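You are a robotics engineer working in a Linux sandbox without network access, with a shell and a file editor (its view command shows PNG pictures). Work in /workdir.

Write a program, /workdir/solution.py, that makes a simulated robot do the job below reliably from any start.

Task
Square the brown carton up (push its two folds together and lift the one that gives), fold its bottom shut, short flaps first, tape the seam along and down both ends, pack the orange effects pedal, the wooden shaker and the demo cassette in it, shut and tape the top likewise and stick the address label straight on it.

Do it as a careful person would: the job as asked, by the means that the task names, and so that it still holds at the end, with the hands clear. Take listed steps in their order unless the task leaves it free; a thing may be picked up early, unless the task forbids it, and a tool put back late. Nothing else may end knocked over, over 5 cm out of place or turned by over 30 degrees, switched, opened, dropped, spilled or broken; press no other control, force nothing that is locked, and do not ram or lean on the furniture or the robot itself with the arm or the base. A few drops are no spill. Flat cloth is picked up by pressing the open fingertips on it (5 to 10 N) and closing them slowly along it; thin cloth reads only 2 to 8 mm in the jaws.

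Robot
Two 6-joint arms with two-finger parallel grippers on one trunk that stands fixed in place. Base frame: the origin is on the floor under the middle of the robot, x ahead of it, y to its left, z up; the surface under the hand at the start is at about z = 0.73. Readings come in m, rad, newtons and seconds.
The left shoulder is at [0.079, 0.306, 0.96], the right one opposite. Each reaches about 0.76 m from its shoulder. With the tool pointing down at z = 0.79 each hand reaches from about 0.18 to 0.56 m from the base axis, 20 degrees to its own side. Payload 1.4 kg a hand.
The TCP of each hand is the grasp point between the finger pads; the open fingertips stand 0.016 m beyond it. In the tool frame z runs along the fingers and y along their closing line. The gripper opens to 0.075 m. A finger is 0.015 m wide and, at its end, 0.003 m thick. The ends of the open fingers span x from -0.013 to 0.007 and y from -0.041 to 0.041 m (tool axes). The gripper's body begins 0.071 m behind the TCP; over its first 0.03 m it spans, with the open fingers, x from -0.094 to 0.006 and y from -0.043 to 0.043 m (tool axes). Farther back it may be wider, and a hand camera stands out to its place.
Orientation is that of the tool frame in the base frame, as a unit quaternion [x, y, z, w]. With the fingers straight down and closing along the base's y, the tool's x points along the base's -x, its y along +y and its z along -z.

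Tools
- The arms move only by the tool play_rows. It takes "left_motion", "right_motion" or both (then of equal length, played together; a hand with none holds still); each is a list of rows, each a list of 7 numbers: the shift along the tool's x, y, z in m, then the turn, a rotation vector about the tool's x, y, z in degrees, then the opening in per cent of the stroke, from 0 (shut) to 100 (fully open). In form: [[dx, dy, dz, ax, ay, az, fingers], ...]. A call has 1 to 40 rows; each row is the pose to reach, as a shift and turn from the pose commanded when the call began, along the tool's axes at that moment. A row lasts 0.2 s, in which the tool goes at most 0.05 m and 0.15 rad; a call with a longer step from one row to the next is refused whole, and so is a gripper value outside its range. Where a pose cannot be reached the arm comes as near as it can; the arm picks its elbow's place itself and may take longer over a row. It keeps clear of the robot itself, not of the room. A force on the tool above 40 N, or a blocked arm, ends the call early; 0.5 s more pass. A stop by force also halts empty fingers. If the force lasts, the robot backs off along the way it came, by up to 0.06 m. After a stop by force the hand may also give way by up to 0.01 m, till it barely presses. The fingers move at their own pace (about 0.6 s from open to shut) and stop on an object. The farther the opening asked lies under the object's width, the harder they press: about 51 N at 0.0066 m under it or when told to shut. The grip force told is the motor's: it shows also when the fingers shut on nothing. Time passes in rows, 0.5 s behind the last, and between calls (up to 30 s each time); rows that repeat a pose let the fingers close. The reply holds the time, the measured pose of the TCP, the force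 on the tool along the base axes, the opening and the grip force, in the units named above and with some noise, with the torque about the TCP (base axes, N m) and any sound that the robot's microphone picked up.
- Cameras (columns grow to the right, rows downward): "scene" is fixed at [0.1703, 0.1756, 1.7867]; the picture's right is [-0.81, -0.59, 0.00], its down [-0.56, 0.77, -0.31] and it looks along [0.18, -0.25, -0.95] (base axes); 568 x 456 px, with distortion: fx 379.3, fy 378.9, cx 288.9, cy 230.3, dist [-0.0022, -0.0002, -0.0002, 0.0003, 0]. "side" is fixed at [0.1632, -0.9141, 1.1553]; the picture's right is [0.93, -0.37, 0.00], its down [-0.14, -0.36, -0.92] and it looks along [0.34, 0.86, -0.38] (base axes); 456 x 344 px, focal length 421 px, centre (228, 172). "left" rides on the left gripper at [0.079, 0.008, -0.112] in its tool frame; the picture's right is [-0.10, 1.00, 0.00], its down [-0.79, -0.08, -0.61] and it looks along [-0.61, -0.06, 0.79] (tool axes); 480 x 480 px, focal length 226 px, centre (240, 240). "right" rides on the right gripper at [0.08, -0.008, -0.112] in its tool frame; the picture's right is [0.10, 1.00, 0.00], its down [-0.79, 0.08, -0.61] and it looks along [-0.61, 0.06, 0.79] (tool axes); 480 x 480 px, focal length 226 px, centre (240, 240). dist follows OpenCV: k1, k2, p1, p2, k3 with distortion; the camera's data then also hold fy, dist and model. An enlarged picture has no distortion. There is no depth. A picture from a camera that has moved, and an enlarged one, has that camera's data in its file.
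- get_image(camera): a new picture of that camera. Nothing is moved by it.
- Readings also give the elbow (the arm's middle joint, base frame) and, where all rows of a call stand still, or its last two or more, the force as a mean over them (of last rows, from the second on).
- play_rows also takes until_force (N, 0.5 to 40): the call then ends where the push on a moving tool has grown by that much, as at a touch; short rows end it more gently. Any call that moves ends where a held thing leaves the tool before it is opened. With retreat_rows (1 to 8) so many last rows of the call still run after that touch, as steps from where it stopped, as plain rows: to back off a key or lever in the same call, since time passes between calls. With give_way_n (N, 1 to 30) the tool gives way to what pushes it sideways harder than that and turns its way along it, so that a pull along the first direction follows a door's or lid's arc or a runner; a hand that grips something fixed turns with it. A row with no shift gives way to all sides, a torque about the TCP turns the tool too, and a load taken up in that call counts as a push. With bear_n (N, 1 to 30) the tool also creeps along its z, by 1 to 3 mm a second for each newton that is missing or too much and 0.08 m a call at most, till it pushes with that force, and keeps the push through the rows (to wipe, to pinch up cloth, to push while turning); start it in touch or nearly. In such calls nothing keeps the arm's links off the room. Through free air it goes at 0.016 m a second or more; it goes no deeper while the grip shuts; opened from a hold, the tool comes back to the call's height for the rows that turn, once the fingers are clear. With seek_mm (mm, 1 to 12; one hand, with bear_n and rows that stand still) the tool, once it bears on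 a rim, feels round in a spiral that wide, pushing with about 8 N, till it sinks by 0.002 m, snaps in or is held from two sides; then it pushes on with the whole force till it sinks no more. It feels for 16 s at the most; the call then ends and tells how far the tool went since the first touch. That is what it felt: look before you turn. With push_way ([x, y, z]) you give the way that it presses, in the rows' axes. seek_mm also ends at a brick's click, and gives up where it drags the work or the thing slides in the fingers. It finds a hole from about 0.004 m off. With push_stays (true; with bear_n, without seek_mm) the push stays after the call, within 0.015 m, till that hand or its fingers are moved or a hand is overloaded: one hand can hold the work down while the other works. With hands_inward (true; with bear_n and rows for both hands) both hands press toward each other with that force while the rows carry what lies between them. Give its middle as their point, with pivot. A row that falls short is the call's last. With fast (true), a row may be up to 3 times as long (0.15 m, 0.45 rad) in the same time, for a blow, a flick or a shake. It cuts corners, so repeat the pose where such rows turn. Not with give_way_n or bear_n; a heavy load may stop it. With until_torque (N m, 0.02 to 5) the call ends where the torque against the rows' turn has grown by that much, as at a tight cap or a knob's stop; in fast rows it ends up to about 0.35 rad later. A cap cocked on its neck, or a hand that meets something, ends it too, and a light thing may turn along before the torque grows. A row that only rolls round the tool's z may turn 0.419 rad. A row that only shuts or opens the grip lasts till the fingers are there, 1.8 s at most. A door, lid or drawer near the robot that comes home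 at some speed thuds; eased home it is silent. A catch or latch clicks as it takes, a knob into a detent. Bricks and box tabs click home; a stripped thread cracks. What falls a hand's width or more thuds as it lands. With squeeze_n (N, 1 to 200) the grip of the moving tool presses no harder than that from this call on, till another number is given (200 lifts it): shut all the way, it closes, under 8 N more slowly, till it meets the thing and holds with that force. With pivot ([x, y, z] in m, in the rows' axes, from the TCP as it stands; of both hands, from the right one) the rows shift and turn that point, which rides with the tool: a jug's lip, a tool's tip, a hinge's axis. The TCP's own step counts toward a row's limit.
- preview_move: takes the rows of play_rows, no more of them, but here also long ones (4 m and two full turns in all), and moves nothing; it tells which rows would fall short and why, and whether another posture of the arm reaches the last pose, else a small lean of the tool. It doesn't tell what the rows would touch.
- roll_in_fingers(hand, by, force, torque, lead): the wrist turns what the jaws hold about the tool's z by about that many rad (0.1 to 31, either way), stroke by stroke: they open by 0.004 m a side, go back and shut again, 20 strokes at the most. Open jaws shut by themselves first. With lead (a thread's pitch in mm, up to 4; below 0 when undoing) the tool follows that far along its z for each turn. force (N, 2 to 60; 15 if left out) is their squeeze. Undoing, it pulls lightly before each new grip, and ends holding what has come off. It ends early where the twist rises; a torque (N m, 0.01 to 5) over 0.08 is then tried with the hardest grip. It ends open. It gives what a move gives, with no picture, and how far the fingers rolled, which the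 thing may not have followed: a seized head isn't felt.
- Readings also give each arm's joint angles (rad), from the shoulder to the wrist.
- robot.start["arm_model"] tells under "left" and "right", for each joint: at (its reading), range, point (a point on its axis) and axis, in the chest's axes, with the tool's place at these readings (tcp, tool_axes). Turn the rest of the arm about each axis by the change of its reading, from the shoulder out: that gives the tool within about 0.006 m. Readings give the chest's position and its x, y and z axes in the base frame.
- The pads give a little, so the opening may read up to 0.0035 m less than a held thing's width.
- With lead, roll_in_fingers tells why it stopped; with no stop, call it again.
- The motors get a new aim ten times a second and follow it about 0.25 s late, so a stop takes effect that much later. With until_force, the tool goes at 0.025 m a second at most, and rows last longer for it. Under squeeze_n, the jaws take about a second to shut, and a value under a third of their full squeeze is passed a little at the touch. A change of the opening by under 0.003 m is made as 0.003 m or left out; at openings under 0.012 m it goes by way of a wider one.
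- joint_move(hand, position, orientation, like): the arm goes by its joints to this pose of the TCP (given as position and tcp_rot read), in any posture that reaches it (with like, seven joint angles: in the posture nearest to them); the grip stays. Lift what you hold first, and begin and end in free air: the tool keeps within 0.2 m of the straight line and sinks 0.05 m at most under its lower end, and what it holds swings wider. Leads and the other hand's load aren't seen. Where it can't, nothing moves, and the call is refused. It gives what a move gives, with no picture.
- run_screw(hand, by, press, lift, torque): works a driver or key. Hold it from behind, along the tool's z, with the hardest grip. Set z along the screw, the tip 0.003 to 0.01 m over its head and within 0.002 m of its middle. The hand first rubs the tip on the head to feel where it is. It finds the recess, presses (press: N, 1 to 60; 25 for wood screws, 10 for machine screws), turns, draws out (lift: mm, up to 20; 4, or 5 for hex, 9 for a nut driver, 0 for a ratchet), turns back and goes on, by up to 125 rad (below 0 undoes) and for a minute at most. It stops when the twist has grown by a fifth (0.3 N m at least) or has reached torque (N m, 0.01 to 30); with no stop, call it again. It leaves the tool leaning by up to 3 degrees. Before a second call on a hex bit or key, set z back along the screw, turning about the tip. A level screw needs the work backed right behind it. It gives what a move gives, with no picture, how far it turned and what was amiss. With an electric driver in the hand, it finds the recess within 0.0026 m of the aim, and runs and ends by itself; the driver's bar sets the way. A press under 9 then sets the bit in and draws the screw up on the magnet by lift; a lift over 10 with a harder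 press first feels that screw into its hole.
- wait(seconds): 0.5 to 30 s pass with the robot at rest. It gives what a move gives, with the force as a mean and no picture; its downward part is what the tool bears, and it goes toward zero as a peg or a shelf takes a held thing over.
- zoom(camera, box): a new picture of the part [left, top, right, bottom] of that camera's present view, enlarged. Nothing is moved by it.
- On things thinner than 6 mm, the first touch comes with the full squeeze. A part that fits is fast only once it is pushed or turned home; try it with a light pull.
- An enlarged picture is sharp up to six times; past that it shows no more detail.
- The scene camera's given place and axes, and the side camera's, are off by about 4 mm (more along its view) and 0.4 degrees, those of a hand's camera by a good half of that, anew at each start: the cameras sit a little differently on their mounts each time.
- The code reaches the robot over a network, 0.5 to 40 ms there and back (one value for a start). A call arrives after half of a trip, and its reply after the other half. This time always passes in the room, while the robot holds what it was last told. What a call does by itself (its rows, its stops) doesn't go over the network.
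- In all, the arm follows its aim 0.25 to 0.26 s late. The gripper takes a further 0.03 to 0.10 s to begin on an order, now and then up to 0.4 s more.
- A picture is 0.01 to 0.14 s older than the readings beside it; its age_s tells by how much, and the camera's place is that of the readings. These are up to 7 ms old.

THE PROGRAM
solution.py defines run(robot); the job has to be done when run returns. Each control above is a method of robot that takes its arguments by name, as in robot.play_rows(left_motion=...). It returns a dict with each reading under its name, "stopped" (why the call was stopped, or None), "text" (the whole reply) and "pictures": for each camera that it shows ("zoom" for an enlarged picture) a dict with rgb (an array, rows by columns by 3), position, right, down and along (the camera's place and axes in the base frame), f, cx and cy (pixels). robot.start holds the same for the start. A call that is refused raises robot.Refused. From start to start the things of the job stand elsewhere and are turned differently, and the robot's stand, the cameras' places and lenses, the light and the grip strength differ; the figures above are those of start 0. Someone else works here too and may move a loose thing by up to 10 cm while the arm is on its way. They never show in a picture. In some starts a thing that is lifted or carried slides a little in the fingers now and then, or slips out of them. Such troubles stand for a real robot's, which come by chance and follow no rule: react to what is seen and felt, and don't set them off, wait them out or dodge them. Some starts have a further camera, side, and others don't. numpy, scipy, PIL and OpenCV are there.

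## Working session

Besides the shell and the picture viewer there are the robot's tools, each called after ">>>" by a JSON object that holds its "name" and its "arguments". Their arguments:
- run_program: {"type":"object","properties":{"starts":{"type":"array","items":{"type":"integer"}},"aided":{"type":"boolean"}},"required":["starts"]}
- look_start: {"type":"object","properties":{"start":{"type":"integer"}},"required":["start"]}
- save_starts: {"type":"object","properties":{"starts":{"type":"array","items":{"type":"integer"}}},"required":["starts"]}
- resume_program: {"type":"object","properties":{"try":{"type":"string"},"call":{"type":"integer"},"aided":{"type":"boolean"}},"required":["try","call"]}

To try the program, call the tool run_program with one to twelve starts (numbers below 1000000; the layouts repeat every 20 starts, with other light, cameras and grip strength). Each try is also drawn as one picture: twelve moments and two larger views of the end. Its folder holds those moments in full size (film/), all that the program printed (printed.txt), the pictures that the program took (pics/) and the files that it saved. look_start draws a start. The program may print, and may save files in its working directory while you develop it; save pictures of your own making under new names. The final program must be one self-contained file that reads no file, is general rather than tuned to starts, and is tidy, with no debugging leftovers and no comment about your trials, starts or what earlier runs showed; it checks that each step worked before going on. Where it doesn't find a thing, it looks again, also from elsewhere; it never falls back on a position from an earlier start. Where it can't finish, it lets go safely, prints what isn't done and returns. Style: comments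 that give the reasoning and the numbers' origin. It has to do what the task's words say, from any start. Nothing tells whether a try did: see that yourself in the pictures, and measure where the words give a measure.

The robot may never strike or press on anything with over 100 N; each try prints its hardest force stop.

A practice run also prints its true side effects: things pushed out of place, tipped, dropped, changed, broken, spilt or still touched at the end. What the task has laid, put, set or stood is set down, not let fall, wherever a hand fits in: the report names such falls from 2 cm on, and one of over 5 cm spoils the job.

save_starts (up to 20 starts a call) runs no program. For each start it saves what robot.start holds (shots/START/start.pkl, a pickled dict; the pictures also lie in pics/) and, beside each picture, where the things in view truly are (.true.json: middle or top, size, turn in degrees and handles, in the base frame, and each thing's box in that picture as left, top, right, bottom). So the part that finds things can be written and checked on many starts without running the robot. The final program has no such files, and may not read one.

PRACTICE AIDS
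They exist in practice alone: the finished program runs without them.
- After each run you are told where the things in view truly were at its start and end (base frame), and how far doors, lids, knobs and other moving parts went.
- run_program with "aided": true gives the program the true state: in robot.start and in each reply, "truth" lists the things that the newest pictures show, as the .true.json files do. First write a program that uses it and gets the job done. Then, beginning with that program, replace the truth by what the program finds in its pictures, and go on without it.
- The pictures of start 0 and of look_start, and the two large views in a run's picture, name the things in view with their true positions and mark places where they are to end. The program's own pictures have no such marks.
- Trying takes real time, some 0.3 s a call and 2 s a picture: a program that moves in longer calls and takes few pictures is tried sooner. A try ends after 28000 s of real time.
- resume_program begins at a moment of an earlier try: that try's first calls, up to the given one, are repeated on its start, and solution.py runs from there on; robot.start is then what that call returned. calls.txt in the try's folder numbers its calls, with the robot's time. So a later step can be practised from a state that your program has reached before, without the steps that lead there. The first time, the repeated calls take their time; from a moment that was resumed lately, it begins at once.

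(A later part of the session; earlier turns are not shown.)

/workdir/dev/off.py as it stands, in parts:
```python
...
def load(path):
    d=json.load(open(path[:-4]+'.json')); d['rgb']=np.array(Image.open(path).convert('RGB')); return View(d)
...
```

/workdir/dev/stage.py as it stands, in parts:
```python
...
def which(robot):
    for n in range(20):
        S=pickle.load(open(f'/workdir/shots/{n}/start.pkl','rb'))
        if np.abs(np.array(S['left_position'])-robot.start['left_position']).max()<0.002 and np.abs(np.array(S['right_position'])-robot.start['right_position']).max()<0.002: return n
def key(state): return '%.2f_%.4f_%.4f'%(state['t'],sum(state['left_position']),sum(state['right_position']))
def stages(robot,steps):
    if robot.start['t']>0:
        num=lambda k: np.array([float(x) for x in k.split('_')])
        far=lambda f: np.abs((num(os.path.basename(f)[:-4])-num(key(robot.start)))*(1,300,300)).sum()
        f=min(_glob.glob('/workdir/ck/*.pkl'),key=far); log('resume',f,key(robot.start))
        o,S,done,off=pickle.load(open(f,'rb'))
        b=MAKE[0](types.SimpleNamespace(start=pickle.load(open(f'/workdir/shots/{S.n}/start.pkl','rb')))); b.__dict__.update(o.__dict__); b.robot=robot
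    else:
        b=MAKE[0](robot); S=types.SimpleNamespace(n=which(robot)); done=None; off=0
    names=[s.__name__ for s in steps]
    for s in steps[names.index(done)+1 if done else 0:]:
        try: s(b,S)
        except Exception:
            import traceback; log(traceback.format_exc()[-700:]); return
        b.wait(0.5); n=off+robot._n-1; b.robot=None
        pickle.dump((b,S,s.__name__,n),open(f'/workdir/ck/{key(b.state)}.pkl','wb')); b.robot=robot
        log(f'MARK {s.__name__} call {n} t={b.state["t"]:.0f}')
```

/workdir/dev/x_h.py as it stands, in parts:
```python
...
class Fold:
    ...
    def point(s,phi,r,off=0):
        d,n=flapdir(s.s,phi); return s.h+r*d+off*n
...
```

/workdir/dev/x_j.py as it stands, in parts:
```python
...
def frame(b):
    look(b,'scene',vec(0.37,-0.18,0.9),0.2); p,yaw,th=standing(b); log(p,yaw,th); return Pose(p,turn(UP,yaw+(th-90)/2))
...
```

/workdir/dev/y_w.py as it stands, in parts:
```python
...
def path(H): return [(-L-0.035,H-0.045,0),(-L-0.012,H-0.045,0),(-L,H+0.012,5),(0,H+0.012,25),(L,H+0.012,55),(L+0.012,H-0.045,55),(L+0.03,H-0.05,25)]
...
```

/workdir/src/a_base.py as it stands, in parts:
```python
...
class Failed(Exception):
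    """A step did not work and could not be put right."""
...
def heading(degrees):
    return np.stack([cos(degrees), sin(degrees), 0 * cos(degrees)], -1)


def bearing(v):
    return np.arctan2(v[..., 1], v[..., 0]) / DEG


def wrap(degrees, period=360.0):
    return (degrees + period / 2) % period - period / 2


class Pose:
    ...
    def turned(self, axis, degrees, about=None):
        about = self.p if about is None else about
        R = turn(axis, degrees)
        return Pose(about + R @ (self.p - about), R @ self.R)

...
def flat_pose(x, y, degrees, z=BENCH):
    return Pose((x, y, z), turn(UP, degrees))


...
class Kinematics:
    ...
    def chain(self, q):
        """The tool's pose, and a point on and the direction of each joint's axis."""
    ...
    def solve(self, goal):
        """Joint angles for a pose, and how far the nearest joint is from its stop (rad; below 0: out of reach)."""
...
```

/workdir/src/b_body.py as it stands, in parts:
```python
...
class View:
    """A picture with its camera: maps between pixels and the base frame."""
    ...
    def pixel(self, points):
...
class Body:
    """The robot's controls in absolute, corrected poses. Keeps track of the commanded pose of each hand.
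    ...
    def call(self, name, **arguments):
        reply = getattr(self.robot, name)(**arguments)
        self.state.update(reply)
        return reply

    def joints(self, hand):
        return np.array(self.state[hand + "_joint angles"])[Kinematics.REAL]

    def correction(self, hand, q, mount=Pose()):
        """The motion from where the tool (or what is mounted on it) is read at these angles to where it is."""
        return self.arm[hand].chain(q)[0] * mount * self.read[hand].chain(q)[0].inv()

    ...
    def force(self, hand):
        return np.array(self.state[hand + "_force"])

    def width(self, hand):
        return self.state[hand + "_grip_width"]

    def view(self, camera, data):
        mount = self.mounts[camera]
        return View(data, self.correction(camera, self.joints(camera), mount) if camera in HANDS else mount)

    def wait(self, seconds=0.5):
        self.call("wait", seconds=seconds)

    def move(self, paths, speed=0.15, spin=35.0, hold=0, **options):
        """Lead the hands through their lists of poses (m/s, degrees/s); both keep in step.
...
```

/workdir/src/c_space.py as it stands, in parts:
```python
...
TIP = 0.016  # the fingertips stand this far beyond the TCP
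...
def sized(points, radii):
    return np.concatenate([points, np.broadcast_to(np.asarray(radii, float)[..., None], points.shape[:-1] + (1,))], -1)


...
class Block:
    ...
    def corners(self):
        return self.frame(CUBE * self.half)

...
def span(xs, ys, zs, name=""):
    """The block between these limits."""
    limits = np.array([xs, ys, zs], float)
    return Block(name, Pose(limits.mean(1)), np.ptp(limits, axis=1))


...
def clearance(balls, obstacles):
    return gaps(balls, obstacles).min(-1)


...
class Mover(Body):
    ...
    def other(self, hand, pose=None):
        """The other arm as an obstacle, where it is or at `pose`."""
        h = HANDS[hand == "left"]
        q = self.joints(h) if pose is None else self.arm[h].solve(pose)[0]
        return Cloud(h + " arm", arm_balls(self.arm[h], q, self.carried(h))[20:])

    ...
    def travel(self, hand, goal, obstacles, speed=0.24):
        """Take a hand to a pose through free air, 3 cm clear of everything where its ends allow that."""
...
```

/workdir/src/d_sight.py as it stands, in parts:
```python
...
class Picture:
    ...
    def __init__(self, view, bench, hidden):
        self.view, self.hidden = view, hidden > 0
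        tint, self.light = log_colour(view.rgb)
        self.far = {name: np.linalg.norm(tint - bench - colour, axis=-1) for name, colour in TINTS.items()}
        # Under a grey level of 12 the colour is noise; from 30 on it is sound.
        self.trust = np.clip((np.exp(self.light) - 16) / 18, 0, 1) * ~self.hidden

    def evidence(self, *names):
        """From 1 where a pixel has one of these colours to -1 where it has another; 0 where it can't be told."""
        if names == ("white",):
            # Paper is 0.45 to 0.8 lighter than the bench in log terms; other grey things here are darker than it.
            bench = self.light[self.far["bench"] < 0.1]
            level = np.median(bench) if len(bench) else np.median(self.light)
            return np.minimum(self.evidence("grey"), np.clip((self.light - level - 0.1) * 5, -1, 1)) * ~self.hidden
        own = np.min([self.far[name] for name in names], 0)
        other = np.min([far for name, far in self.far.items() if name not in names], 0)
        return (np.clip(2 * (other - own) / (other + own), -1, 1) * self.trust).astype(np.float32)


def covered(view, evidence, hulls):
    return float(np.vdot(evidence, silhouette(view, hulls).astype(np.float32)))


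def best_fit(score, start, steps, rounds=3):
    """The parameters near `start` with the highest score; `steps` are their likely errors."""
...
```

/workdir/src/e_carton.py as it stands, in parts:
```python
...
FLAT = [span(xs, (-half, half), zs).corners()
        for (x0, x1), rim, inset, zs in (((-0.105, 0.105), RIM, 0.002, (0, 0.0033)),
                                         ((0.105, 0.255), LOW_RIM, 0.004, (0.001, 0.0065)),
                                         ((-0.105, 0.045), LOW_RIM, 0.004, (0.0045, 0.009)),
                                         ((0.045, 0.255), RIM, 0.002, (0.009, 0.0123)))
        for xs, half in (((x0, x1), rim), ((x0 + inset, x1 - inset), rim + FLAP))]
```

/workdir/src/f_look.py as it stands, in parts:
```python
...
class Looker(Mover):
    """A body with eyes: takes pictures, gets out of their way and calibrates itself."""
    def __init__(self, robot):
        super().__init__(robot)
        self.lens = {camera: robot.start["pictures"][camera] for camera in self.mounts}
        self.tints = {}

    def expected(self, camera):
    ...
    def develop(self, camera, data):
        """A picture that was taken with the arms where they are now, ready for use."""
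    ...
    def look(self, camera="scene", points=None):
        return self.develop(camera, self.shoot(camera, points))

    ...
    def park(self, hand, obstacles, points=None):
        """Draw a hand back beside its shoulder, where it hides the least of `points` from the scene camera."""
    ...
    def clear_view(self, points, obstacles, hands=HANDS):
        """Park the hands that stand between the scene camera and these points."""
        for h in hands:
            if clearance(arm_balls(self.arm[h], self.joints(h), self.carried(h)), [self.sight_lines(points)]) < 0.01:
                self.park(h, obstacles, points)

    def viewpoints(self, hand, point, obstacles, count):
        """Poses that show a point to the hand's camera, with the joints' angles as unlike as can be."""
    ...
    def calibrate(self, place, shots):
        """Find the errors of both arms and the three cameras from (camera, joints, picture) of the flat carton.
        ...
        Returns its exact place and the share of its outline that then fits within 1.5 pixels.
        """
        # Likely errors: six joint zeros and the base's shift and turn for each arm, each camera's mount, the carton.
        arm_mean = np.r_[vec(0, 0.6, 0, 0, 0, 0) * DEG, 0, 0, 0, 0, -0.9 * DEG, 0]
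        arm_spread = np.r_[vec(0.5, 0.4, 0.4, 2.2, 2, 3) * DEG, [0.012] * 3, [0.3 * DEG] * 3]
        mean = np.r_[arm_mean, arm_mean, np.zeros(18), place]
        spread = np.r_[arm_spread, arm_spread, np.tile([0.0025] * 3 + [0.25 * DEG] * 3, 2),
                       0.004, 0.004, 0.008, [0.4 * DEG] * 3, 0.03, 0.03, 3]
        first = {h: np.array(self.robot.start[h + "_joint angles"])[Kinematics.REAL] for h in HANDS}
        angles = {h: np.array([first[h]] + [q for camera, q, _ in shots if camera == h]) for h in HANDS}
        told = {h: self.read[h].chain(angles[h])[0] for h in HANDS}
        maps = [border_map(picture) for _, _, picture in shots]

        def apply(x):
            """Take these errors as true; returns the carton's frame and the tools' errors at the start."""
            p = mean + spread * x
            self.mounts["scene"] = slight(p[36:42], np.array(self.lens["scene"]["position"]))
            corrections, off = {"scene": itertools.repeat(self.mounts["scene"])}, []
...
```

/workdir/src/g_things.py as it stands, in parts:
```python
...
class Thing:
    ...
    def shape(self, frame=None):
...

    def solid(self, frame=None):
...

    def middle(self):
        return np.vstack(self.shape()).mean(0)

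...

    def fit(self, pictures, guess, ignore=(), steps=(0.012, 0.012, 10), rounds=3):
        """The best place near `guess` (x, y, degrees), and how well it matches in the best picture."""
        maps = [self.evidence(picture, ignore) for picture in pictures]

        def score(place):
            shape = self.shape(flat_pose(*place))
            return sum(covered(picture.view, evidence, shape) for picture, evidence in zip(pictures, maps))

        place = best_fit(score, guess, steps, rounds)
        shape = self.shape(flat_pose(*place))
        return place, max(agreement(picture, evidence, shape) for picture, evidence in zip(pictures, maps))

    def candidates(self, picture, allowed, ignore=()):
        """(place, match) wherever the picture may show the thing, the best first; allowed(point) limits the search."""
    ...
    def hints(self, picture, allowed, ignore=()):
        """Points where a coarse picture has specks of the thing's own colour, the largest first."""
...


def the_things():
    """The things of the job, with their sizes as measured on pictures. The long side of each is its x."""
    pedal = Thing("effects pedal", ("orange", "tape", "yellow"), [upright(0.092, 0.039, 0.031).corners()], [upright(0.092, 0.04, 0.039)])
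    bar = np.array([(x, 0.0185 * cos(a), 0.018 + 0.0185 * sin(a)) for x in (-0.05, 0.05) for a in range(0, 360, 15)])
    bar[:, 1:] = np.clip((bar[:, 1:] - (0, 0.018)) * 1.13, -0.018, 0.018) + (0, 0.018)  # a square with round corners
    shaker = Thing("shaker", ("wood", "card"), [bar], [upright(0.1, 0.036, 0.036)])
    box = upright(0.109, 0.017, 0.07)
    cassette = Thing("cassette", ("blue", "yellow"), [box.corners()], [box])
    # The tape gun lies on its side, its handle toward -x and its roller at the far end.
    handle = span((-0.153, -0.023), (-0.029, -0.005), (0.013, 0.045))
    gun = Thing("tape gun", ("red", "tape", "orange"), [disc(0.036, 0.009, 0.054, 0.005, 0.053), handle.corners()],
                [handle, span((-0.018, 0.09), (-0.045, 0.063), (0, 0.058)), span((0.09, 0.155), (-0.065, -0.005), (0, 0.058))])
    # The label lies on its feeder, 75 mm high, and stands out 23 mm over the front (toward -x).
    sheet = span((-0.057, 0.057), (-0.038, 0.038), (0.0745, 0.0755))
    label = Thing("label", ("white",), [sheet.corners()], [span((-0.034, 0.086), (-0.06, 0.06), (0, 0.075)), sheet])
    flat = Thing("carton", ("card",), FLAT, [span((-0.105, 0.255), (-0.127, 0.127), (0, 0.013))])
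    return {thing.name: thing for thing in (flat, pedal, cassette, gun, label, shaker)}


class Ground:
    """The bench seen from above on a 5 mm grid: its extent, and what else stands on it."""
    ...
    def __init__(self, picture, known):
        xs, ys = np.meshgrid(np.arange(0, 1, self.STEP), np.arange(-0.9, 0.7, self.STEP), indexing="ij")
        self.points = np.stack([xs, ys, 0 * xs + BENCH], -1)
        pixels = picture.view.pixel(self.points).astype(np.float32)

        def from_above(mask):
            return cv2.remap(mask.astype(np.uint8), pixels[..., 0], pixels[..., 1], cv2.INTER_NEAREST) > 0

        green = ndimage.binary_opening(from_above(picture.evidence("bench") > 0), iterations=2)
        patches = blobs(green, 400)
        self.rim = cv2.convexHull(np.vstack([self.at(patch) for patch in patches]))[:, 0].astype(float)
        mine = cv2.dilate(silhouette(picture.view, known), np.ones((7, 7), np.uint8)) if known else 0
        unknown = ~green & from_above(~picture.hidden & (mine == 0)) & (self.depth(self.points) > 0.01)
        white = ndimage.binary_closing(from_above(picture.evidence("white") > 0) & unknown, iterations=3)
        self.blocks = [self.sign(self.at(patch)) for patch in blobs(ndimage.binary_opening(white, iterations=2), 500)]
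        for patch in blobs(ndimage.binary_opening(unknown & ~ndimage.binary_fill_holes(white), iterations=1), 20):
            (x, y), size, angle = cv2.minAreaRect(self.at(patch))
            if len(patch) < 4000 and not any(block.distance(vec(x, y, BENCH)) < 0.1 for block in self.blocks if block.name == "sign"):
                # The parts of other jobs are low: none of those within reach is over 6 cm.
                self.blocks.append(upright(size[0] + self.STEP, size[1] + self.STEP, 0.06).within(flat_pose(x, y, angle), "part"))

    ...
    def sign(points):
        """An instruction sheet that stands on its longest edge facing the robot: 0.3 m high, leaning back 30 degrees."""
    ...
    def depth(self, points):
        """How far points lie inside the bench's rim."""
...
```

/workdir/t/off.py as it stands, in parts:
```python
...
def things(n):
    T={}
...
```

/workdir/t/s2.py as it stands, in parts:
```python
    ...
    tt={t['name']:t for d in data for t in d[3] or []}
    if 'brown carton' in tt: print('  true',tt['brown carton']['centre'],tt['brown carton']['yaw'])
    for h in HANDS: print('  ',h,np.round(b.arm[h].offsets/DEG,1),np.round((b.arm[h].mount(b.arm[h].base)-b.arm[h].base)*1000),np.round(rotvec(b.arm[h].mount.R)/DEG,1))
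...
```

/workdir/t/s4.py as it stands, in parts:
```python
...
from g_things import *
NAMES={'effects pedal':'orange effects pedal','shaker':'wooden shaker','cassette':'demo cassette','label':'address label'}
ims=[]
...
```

View /workdir/v/a.png

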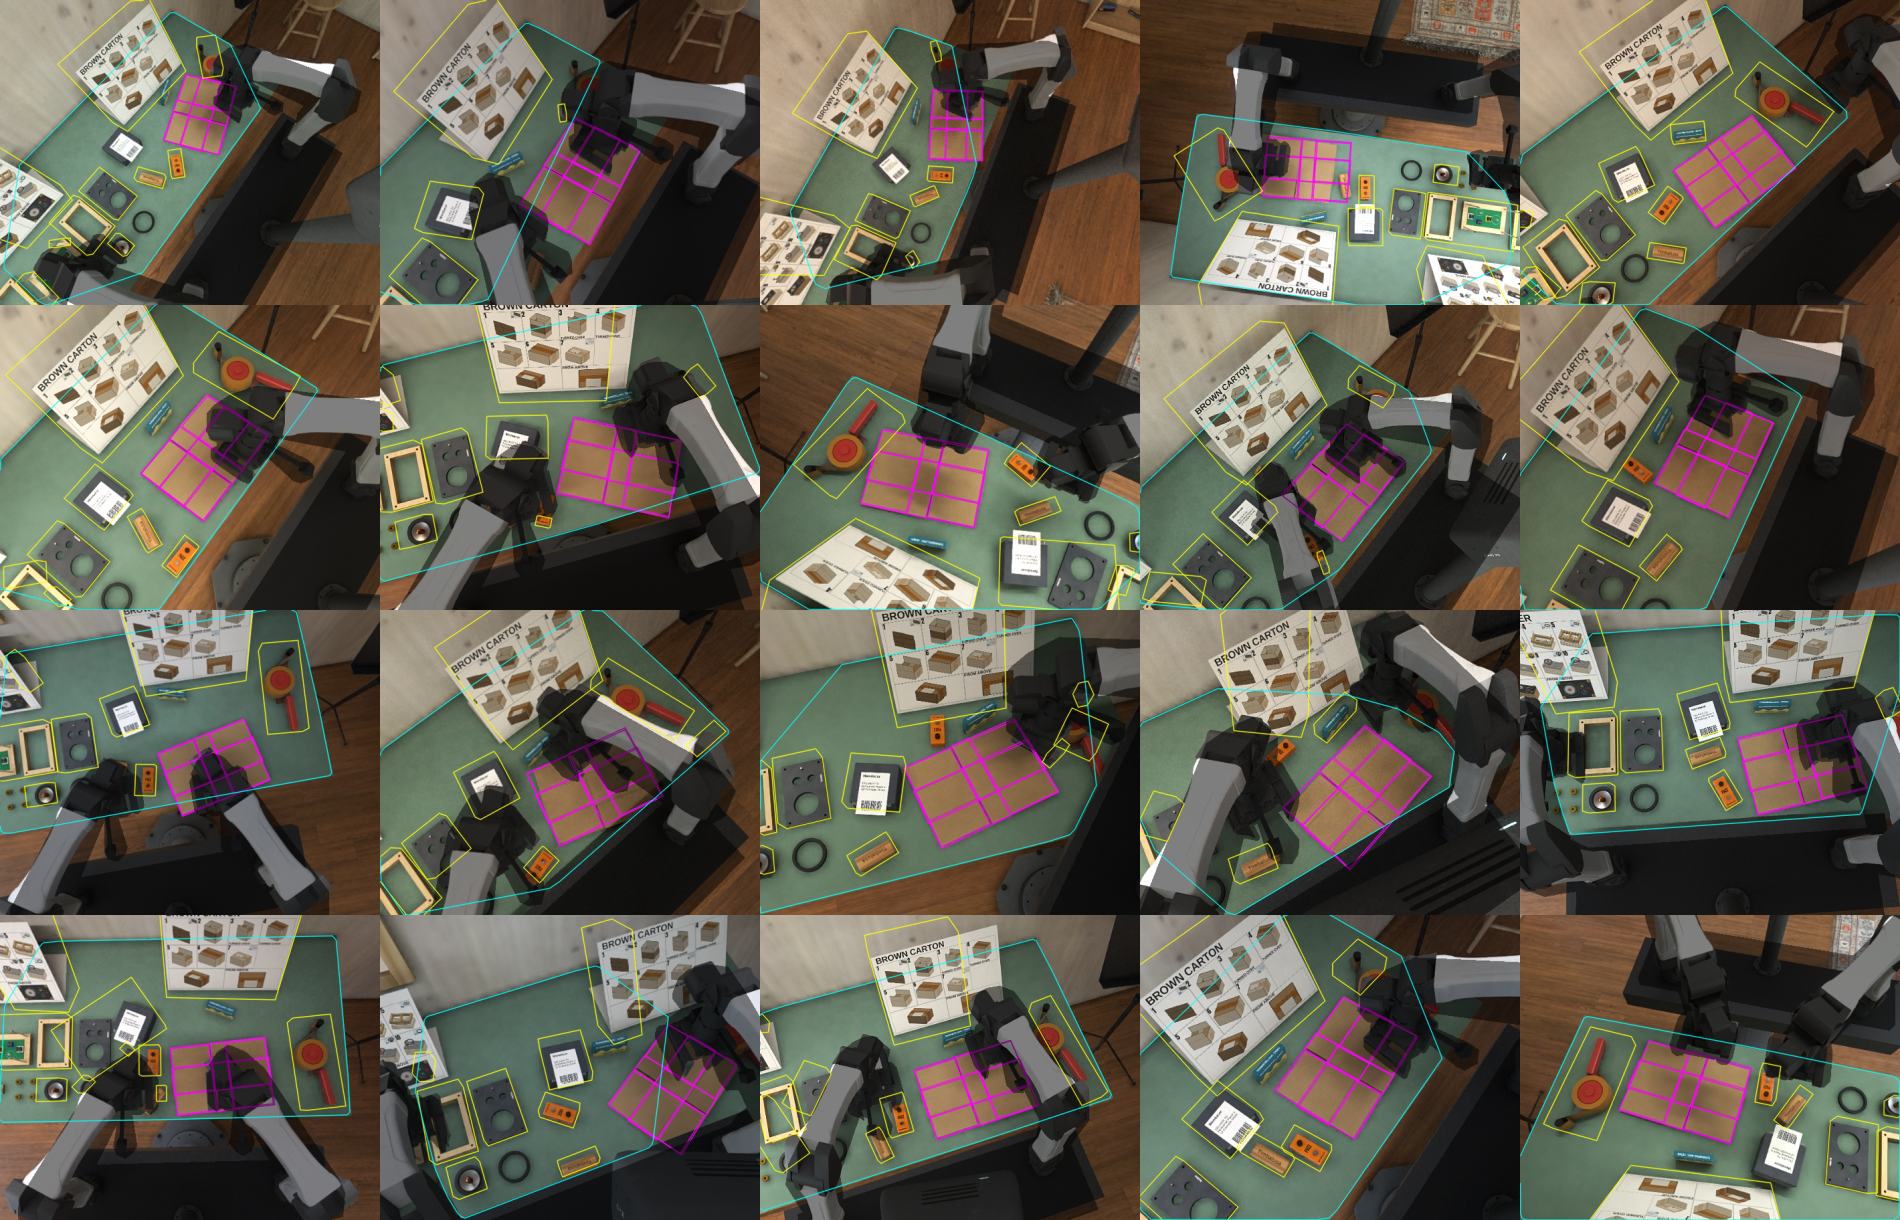

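```bash
cd /workdir; python3 - <<'E'
s=open('src/d_sight.py').read()
a=s.index("        # Under a grey level of 12"); b=s.index("        own = np.min(")
s=s[:a]+'''        bench = self.light[self.far["bench"] < 0.1]
        self.light -= np.median(bench if len(bench) else self.light)
        # Under a grey level of 12 the colour is noise; from 30 on it is sound.
        # What is grey and darker than the bench may be a part of the robot, and so tells nothing.
        murky = (self.far["grey"] < 0.17) & (self.light < -0.3)
        self.trust = np.clip((view.rgb[..., 1] - 12.0) / 18, 0, 1) * ~self.hidden * ~murky

    def evidence(self, *names):
        """From 1 where a pixel has one of these colours to -1 where it has another; 0 where it can't be told."""
        if names == ("white",):
            # Paper is 0.45 to 0.8 lighter than the bench in log terms; other grey things here are darker than it.
            return np.minimum(self.evidence("grey"), np.clip((self.light - 0.1) * 5, -1, 1)) * ~self.hidden
'''+s[b:]
open('src/d_sight.py','w').write(s)
s=open('src/g_things.py').read()
s=s.replace('''        unknown = ~green & from_above(~picture.hidden & (mine == 0))''','''        unknown = ~green & from_above(~picture.hidden & (mine == 0))''')
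s=s.replace("if len(patch) < 4000 and not","if len(patch) < 6000 and not")
open('src/g_things.py','w').write(s)
E
cat > src/h_survey.py <<'E'
from g_things import *

BENCH_TOP = span((0.0, 1.2), (-1.0, 1.0), (BENCH - 0.3, BENCH), "bench")
# Before the things are known, the arms keep above all that may lie on the bench.
UNKNOWN = span((0.0, 1.2), (-1.0, 1.0), (BENCH - 0.3, BENCH + 0.09), "low things")
# The part of the bench on which the job's things may lie.
WORK_AREA = np.array([(x, y, BENCH) for x in np.linspace(0.25, 0.65, 6) for y in np.linspace(-0.55, 0.25, 11)])


def around(point, radius):
    return point + radius * heading(np.arange(0, 360, 45))


class Surveyor(Looker):
    """A robot that finds the job's things and keeps track of them."""

    def __init__(self, robot):
        super().__init__(robot)
        self.things = the_things()
        self.ground = Ground(self.develop("scene", self.lens["scene"]), [])

    def on_bench(self, *but):
        return [thing for thing in self.things.values() if thing.frame is not None and thing not in but]

    def obstacles(self, *but):
        """All that the arms must keep off, but for the things named."""
        return [BENCH_TOP] + self.ground.blocks + [block for thing in self.on_bench(*but) for block in thing.solid()]

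    def possible(self, point):
        """Whether one of the job's things can be at this point: on the bench, within reach, not in a sign."""
        signs = [block for block in self.ground.blocks if block.name == "sign"]
        return self.ground.depth(point) > -0.02 and -0.75 < point[1] < 0.35 and clearance(sized(point, 0)[None], signs) > 0

    def search(self, thing, obstacles):
        """Find a thing with the scene camera: where it was, where its colour shows, and then all over the bench."""
        others = [hull for other in self.on_bench(thing) for hull in other.shape()]
        radius = 0.07 + np.ptp(np.vstack(thing.hulls), axis=0).max() / 2

        def spots():
            if thing.frame is not None:
                self.clear_view(np.vstack(thing.shape()), obstacles)
                yield thing.middle()
            self.clear_view(WORK_AREA, obstacles)
            yield from thing.hints(self.look(), self.possible, others)[:10]
            yield from (vec(x, y, BENCH) for x in (0.22, 0.37, 0.52, 0.67) for y in np.arange(-0.55, 0.3, 0.16))

        for spot in spots():
            found = thing.candidates(self.look("scene", around(spot, radius)), self.possible, others)
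            if found and found[0][1] > 0.5:
                close = self.look("scene", np.vstack(thing.shape(flat_pose(*found[0][0]))))
                place, match = thing.fit([close], found[0][0], others, (0.005, 0.005, 4))
                if match > 0.65:
                    thing.frame = flat_pose(*place)
                    return True
        return False

    def search_by_hand(self, thing, obstacles):
        """Look for a thing with the hands' cameras, which see behind what hides it from the scene camera."""
        others = [hull for other in self.on_bench(thing) for hull in other.shape()]
        spots = [] if thing.frame is None else [thing.middle()]
        for spot in spots + [vec(0.4, y, BENCH) for y in (-0.15, 0.1, -0.4)]:
            hand = HANDS[int(spot[1] < -0.05)]
            for pose in self.viewpoints(hand, spot, obstacles + [UNKNOWN], 3):
                self.travel(hand, pose, obstacles + [UNKNOWN])
                self.wait()
                picture = self.look(hand)
                found = thing.candidates(picture, self.possible, others)
                if found and found[0][1] > 0.6:
                    thing.frame = flat_pose(*thing.fit([picture], found[0][0], others, (0.005, 0.005, 4))[0])
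                    return True
            self.park(hand, obstacles + [UNKNOWN])
        return False

    def find(self, thing, obstacles=None):
        obstacles = self.obstacles() if obstacles is None else obstacles
        if not (self.search(thing, obstacles) or self.search_by_hand(thing, obstacles)):
            raise Failed(f"the {thing.name} is not to be seen")
        # Carton and label look the same when turned half round; the one lies with x to the right, the other with x ahead.
        if thing.hulls is FLAT and thing.frame.R[1, 0] > 0 or thing.name == "label" and thing.frame.R[0, 0] < 0:
            thing.frame = thing.frame.turned(UP, 180, thing.middle())

    def survey(self):
        """Calibrate arms and cameras on the flat carton, then find everything."""
        flat = self.things["carton"]
        for h in HANDS:
            self.park(h, [UNKNOWN] + self.ground.blocks, WORK_AREA)
        self.move({h: [0.0] for h in HANDS})
        self.ground = Ground(self.look(), [])
        rough = [UNKNOWN] + self.ground.blocks
        for _ in range(3):
            self.find(flat, rough)
            before, shots = flat.frame, []
            for h in HANDS:
                for pose in self.viewpoints(h, flat.middle(), rough, 6):
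                    self.travel(h, pose, rough)
                    self.wait()
                    shots.append((h, self.joints(h), self.look(h)))
                self.park(h, rough, WORK_AREA)
            self.find(flat, rough)
            if before.gap(flat.frame)[0] > 0.004:
                continue  # someone has moved it in between
            shots.append(("scene", None, self.look("scene", np.vstack(flat.shape()))))
            told = {h: self.read[h].chain(self.arm[h].solve(self.cmd[h])[0])[0] for h in HANDS}
            place, share = self.calibrate(np.r_[flat.frame.p[:2], bearing(flat.frame.R[:, 0])], shots)
            self.cmd = {h: self.correction(h, self.read[h].solve(told[h])[0]) * told[h] for h in HANDS}
            if share > 0.5:
                break
        else:
            raise Failed("the cameras could not be calibrated")
        flat.frame = flat_pose(*place)
        for thing in list(self.things.values())[1:]:
            self.find(thing, rough)
        self.clear_view(WORK_AREA, rough)
        self.ground = Ground(self.look(), [block.corners() for thing in self.on_bench() for block in thing.solid()])
E
cat > go.sh <<'E'
#!/bin/bash
# go.sh module : make solution.py a stub that runs t/<module>.run
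cat > /workdir/solution.py <<EOT
import sys
sys.path[:0]=['/workdir/t','/workdir/src']
sys.dont_write_bytecode=True
from $1 import run
EOT
E
cat > t/dbg.py <<'E'
import pickle, os, json, glob, types, traceback, time
from h_survey import *
from PIL import Image
np.set_printoptions(precision=4,suppress=True,linewidth=200)
_log=None
def log(*a):
    global _log
    if _log is None: _log=open('log.txt','a')
    print(*a,file=_log); _log.flush()
import builtins; builtins.log=log
OFF=[0]; TRUTH={}; SHOTS=[]
def now(b): return f"[{OFF[0]+b.robot._n-1} t={b.state['t']:.0f}]"
def st(b,h,tag=''):
    P=b.pose(h); e=P.p-b.cmd[h].p
    log(now(b),f"{tag} {h}: tip",np.round(P(0,0,TIP)*1000).astype(int),'lag',np.round(e*1000).astype(int),'F',b.force(h),'w',b.width(h))
def carton_truth(b):
    T=b.state.get('truth') or []
    c=[t for t in T if t['name']=='brown carton']
    sh=lambda n:''.join(w[0] for w in n.split()[2:])
    A={sh(t['name']):t['now'] for t in T if 'now' in t and 'carton' in t['name']}
    th=A.get('lw',A.get('rw',180-A.get('bw',999)))
    return f'th={th:.0f} '+' '.join(f"{k}={A[k]:.0f}" for k in sorted(A,key=lambda k:k[::-1]) if k[-1]=='f' and abs(A[k])>1.5)+' '+' '.join(f"{t['centre']} {t['yaw']:.0f} {t['tilt']}" for t in c)
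builtins.st=st; builtins.now=now; builtins.carton_truth=carton_truth
def peek(b,tag='',X=None,r=0.22,cam='side'):
    """a picture for my own eyes, and the carton's true state"""
    P=b.robot.start.get('pictures',{}) if not hasattr(b,'allcams') else b.allcams
    if cam not in P: cam='scene'
    X=b.things['carton'].middle() if X is None else X
    v=View(P[cam]); u=v.pixel(X); k=r*v.f[0]/v.pose.inv()(X)[2]
    try: b.call('zoom',camera=cam,box=np.clip([u[0]-k,u[1]-k*.8,u[0]+k,u[1]+k*.8],0,np.r_[v.size,v.size]).tolist())
    except b.robot.Refused as e: log('zoom refused')
    log(now(b),'peek',tag,carton_truth(b))
builtins.peek=peek
_call=Body.call
def _spy(self,name,**a):
    r=_call(self,name,**a)
    for t in r.get('truth') or []: TRUTH[t['name']]=t
    if r.get('stopped'): log(now(self),"  !!",r['stopped'][:110])
    H=[l for l in r.get('text','').split('\n') if 'sound' in l or 'microphone' in l]
    if H: log(now(self),'  !! heard:',H)
    return r
Body.call=_spy
_dev=Looker.develop
def _develop(self,camera,data):
    p=_dev(self,camera,data); self.last=p; return p
Looker.develop=_develop
def keep(name,obj): pickle.dump(obj,open(name+'.pkl','wb'))
def drawn(view,hulls,im=None,col=(255,0,255)):
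    im=view.rgb.copy() if im is None else im
    for h in hulls: cv2.polylines(im,[cv2.convexHull((view.pixel(h).clip(-5e3,5e3)*16).round().astype(np.int32))],True,col,1,cv2.LINE_AA,4)
    return im
def save(name,rgb): Image.fromarray(np.ascontiguousarray(rgb)).save(name+'.png')
NAMES={'effects pedal':('orange effects pedal',90),'shaker':('wooden shaker',90),'cassette':('demo cassette',0),'label':('address label',90),'tape gun':('tape gun',0)}
def errors(b):
    out=[]
    for k,(v,o) in NAMES.items():
        t=b.things[k]; x=[t for n,t in TRUTH.items() if v in n and 'centre' in t]
        if x and t.frame is not None: out.append(f"{k[:3]} {np.round((t.frame.p[:2]-x[0]['centre'][:2])*1000)} {wrap(bearing(t.frame.R[:,0])-x[0]['yaw']-o,180):.1f}")
    log('errors',*out)
def key(state): return '%.2f_%.4f_%.4f'%(state['t'],sum(state['left_position']),sum(state['right_position']))
def stages(robot,cls,steps):
    """steps: list of (name, function(b))"""
    done=None
    if robot.start['t']>0:
        num=lambda k: np.array([float(x) for x in k.split('_')])
        far=lambda f: np.abs((num(os.path.basename(f)[:-4])-num(key(robot.start)))*(1,300,300)).sum()
        f=min(glob.glob('/workdir/ck/*.pkl'),key=far); log('resume',f,key(robot.start))
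        d,start,done,OFF[0]=pickle.load(open(f,'rb'))
        b=cls(types.SimpleNamespace(start=start)); b.__dict__.update(d); b.robot=robot
        b.state.update({k:v for k,v in robot.start.items() if k!='pictures'})
    else:
        start=dict(robot.start); b=cls(robot); b.allcams=start['pictures']
    names=[n for n,_ in steps]
    for name,s in steps[names.index(done)+1 if done else 0:]:
        t0=time.time()
        try: s(b)
        except Exception:
            log(traceback.format_exc()[-600:]); peek(b,'failed') if b.things['carton'].frame is not None else 0; return
        b.wait(0.5); n=OFF[0]+robot._n-1
        pickle.dump(({k:v for k,v in b.__dict__.items() if k not in('robot','last')},start,name,n),open(f'/workdir/ck/{key(b.state)}.pkl','wb'))
        os.symlink(f'/workdir/ck/{key(b.state)}.pkl',f'ck_{name}.pkl') if 0 else open('marks.txt','a').write(f'{name} {n} {key(b.state)}\n')
        log(f'MARK {name} call {n} t={b.state["t"]:.0f} real {time.time()-t0:.0f}')
E
cat > t/r1.py <<'E'
from dbg import *
def survey(b):
    b.survey(); errors(b); t=TRUTH.get('brown carton'); log(b.things['carton'].frame.p,bearing(b.things['carton'].frame.R[:,0]),t and (t['centre'],t['yaw']))
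    p=b.last; im=drawn(p.view,[h for t in b.on_bench() for h in t.shape()]); drawn(p.view,[s.corners() for s in b.ground.blocks],im,(255,255,0)); drawn(p.view,[np.c_[b.ground.rim,0*b.ground.rim[:,0]+BENCH]],im,(0,255,255)); save('survey',im)
def run(robot): stages(robot,Surveyor,[('survey',survey)])
E
sed -i 's/np.array(self.robot.start\[h + "_joint angles"\])\[Kinematics.REAL\] for h in HANDS}/self.first[h] for h in HANDS}/' src/f_look.py
python3 - <<'E'
s=open('/workdir/src/f_look.py').read()
s=s.replace('''        first = {h: self.first[h] for h in HANDS}
''','').replace("np.array([first[h]]","np.array([self.first[h]]").replace('''        self.tints = {}
''','''        self.first = {h: self.joints(h) for h in HANDS}
        self.tints = {}
''')
open('/workdir/src/f_look.py','w').write(s)
E
rm -rf ck/*; ./go.sh r1
```

```text
(no output)
```

>>> {"name": "run_program", "arguments": {"starts": [9,12], "aided": true}}

```text
start 9: the program ran to its end; ended at 90 s after 66 calls; force stops 0; side effects: none; picture: runs/060_start9/film.png
truly, at the start (base frame, m): brown carton middle [0.375, -0.185, 0.732], turned -90.0 degrees; orange effects pedal middle [0.564, -0.095, 0.749], turned -102.0 degrees; brown carton inside top [0.33, -0.185, 0.808], turned -90.0 degrees; wooden shaker middle [0.364, 0.108, 0.748], turned -13.0 degrees; demo cassette middle [0.565, -0.26, 0.765], turned -88.0 degrees; address label middle [0.5, 0.055, 0.805], turned -90.0 degrees; woofer middle [0.315, 0.365, 0.759], turned -90.0 degrees; brass thumb nut middle [0.295, 0.463, 0.737], turned -90.0 degrees; brass thumb nut middle [0.35, 0.463, 0.737], turned -90.0 degrees; woofer ring middle [0.315, 0.245, 0.735], turned -90.0 degrees; plywood frame middle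 [0.49, 0.385, 0.742], turned 0.0 degrees; brown carton left bottom flap middle [0.29, -0.155, 0.738], turned to 0.0 degrees (shut 90.0, open 0.0); brown carton front bottom flap middle [0.286, -0.185, 0.732], turned to 0.0 degrees (shut 90.0, open 0.0); brown carton left wall middle [0.375, -0.155, 0.738], turned to 2.0 degrees (shut 90.0, open 0.0); brown carton back bottom flap middle [0.286, -0.335, 0.741], turned to 0.0 degrees (shut 90.0, open 0.0); brown carton back wall middle [0.375, -0.335, 0.741], turned to 178.0 degrees (shut 90.0, open 0.0)
truly, at the end (base frame, m): brown carton middle [0.375, -0.185, 0.732], turned -90.0 degrees; orange effects pedal middle [0.564, -0.095, 0.749], turned -102.0 degrees; brown carton inside top [0.33, -0.185, 0.808], turned -90.0 degrees; wooden shaker middle [0.364, 0.108, 0.748], turned -13.0 degrees; demo cassette middle [0.565, -0.26, 0.765], turned -88.0 degrees; address label middle [0.5, 0.055, 0.805], turned -90.0 degrees; woofer middle [0.315, 0.365, 0.759], turned -90.0 degrees; plywood frame middle [0.49, 0.385, 0.742], turned 0.0 degrees; woofer ring middle [0.315, 0.245, 0.735], turned -90.0 degrees; speaker back panel middle [0.47, 0.565, 0.788], turned -90.0 degrees; grey baffle middle [0.49, 0.238, 0.741], turned 0.0 degrees; red tape gun middle [0.424, -0.571, 0.759], turned 10.0 degrees; brown carton right bottom flap middle [0.29, -0.365, 0.734], turned to -0.0 degrees (shut 90.0, open 0.0); brown carton back bottom flap middle [0.286, -0.335, 0.741], turned to 0.0 degrees (shut 90.0, open 0.0); brown carton right wall middle [0.375, -0.365, 0.734], turned to 2.0 degrees (shut 90.0, open 0.0); brown carton back wall middle [0.375, -0.335, 0.741], turned to 178.0 degrees (shut 90.0, open 0.0)
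truly, parts that move: brown carton left bottom flap turns from 90 (shut) to 0 (open) degrees: 0 at the start, 0 to 0 on the way, 0 at the end; brown carton front bottom flap turns from 90 (shut) to 0 (open) degrees: 0 at the start, 0 to 0 on the way, 0 at the end; brown carton left wall turns from 90 (shut) to 0 (open) degrees: 2 at the start, 2 to 2 on the way, 2 at the end; brown carton back bottom flap turns from 90 (shut) to 0 (open) degrees: 0 at the start, 0 to 0 on the way, 0 at the end; brown carton back wall turns from 90 (shut) to 0 (open) degrees: 178 at the start, 178 to 178 on the way, 178 at the end; brown carton right bottom flap turns from 90 (shut) to 0 (open) degrees: -0 at the start, -0 to -0 on the way, -0 at the end; brown carton right wall turns from 90 (shut) to 0 (open) degrees: 2 at the start, 2 to 2 on the way, 2 at the end; brown carton left top flap turns from 90 (shut) to 0 (open) degrees: 0 at the start, 0 to 0 on the way, 0 at the end

start 12: the program ran to its end; ended at 81 s after 66 calls; force stops 0; side effects: none; picture: runs/060_start12/film.png
truly, at the start (base frame, m): brown carton middle [0.478, -0.008, 0.732], turned -123.0 degrees; orange effects pedal middle [0.617, -0.136, 0.749], turned 33.0 degrees; brown carton inside top [0.441, 0.016, 0.808], turned -123.0 degrees; wooden shaker middle [0.561, 0.253, 0.748], turned -28.0 degrees; demo cassette middle [0.53, -0.227, 0.765], turned -114.0 degrees; address label middle [0.646, 0.128, 0.805], turned -152.0 degrees; brown carton back bottom flap middle [0.322, -0.085, 0.741], turned to 0.0 degrees (shut 90.0, open 0.0); brown carton right bottom flap middle [0.308, -0.112, 0.734], turned to -0.0 degrees (shut 90.0, open 0.0); brown carton back wall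 middle [0.396, -0.133, 0.741], turned to 178.0 degrees (shut 90.0, open 0.0); brown carton back top flap middle [0.47, -0.182, 0.741], turned to 0.0 degrees (shut 90.0, open 0.0); red tape gun middle [0.267, -0.332, 0.759], turned -45.0 degrees; brown carton front bottom flap middle [0.404, 0.041, 0.732], turned to 0.0 degrees (shut 90.0, open 0.0); brown carton left bottom flap middle [0.424, 0.064, 0.738], turned to 0.0 degrees (shut 90.0, open 0.0); brown carton left wall middle [0.495, 0.017, 0.738], turned to 2.0 degrees (shut 90.0, open 0.0); brown carton front top flap middle [0.552, -0.057, 0.732], turned to 0.0 degrees (shut 90.0, open 0.0); brown carton left top flap middle [0.566, -0.029, 0.738], turned to 0.0 degrees (shut 90.0, open 0.0)
truly, at the end (base frame, m): brown carton middle [0.478, -0.008, 0.732], turned -123.0 degrees; orange effects pedal middle [0.617, -0.136, 0.749], turned 33.0 degrees; brown carton inside top [0.441, 0.016, 0.808], turned -123.0 degrees; wooden shaker middle [0.561, 0.253, 0.748], turned -28.0 degrees; demo cassette middle [0.53, -0.227, 0.765], turned -114.0 degrees; address label middle [0.646, 0.128, 0.805], turned -152.0 degrees; red tape gun middle [0.267, -0.332, 0.759], turned -45.0 degrees
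truly, parts that move: brown carton back bottom flap turns from 90 (shut) to 0 (open) degrees: 0 at the start, 0 to 0 on the way, 0 at the end; brown carton right bottom flap turns from 90 (shut) to 0 (open) degrees: -0 at the start, -0 to -0 on the way, -0 at the end; brown carton back wall turns from 90 (shut) to 0 (open) degrees: 178 at the start, 178 to 178 on the way, 178 at the end; brown carton back top flap turns from 90 (shut) to 0 (open) degrees: 0 at the start, 0 to 0 on the way, 0 at the end; brown carton front bottom flap turns from 90 (shut) to 0 (open) degrees: 0 at the start, 0 to 0 on the way, 0 at the end; brown carton left bottom flap turns from 90 (shut) to 0 (open) degrees: 0 at the start, 0 to 0 on the way, 0 at the end; brown carton left wall turns from 90 (shut) to 0 (open) degrees: 2 at the start, 2 to 2 on the way, 2 at the end; brown carton front top flap turns from 90 (shut) to 0 (open) degrees: 0 at the start, 0 to 0 on the way, 0 at the end
```

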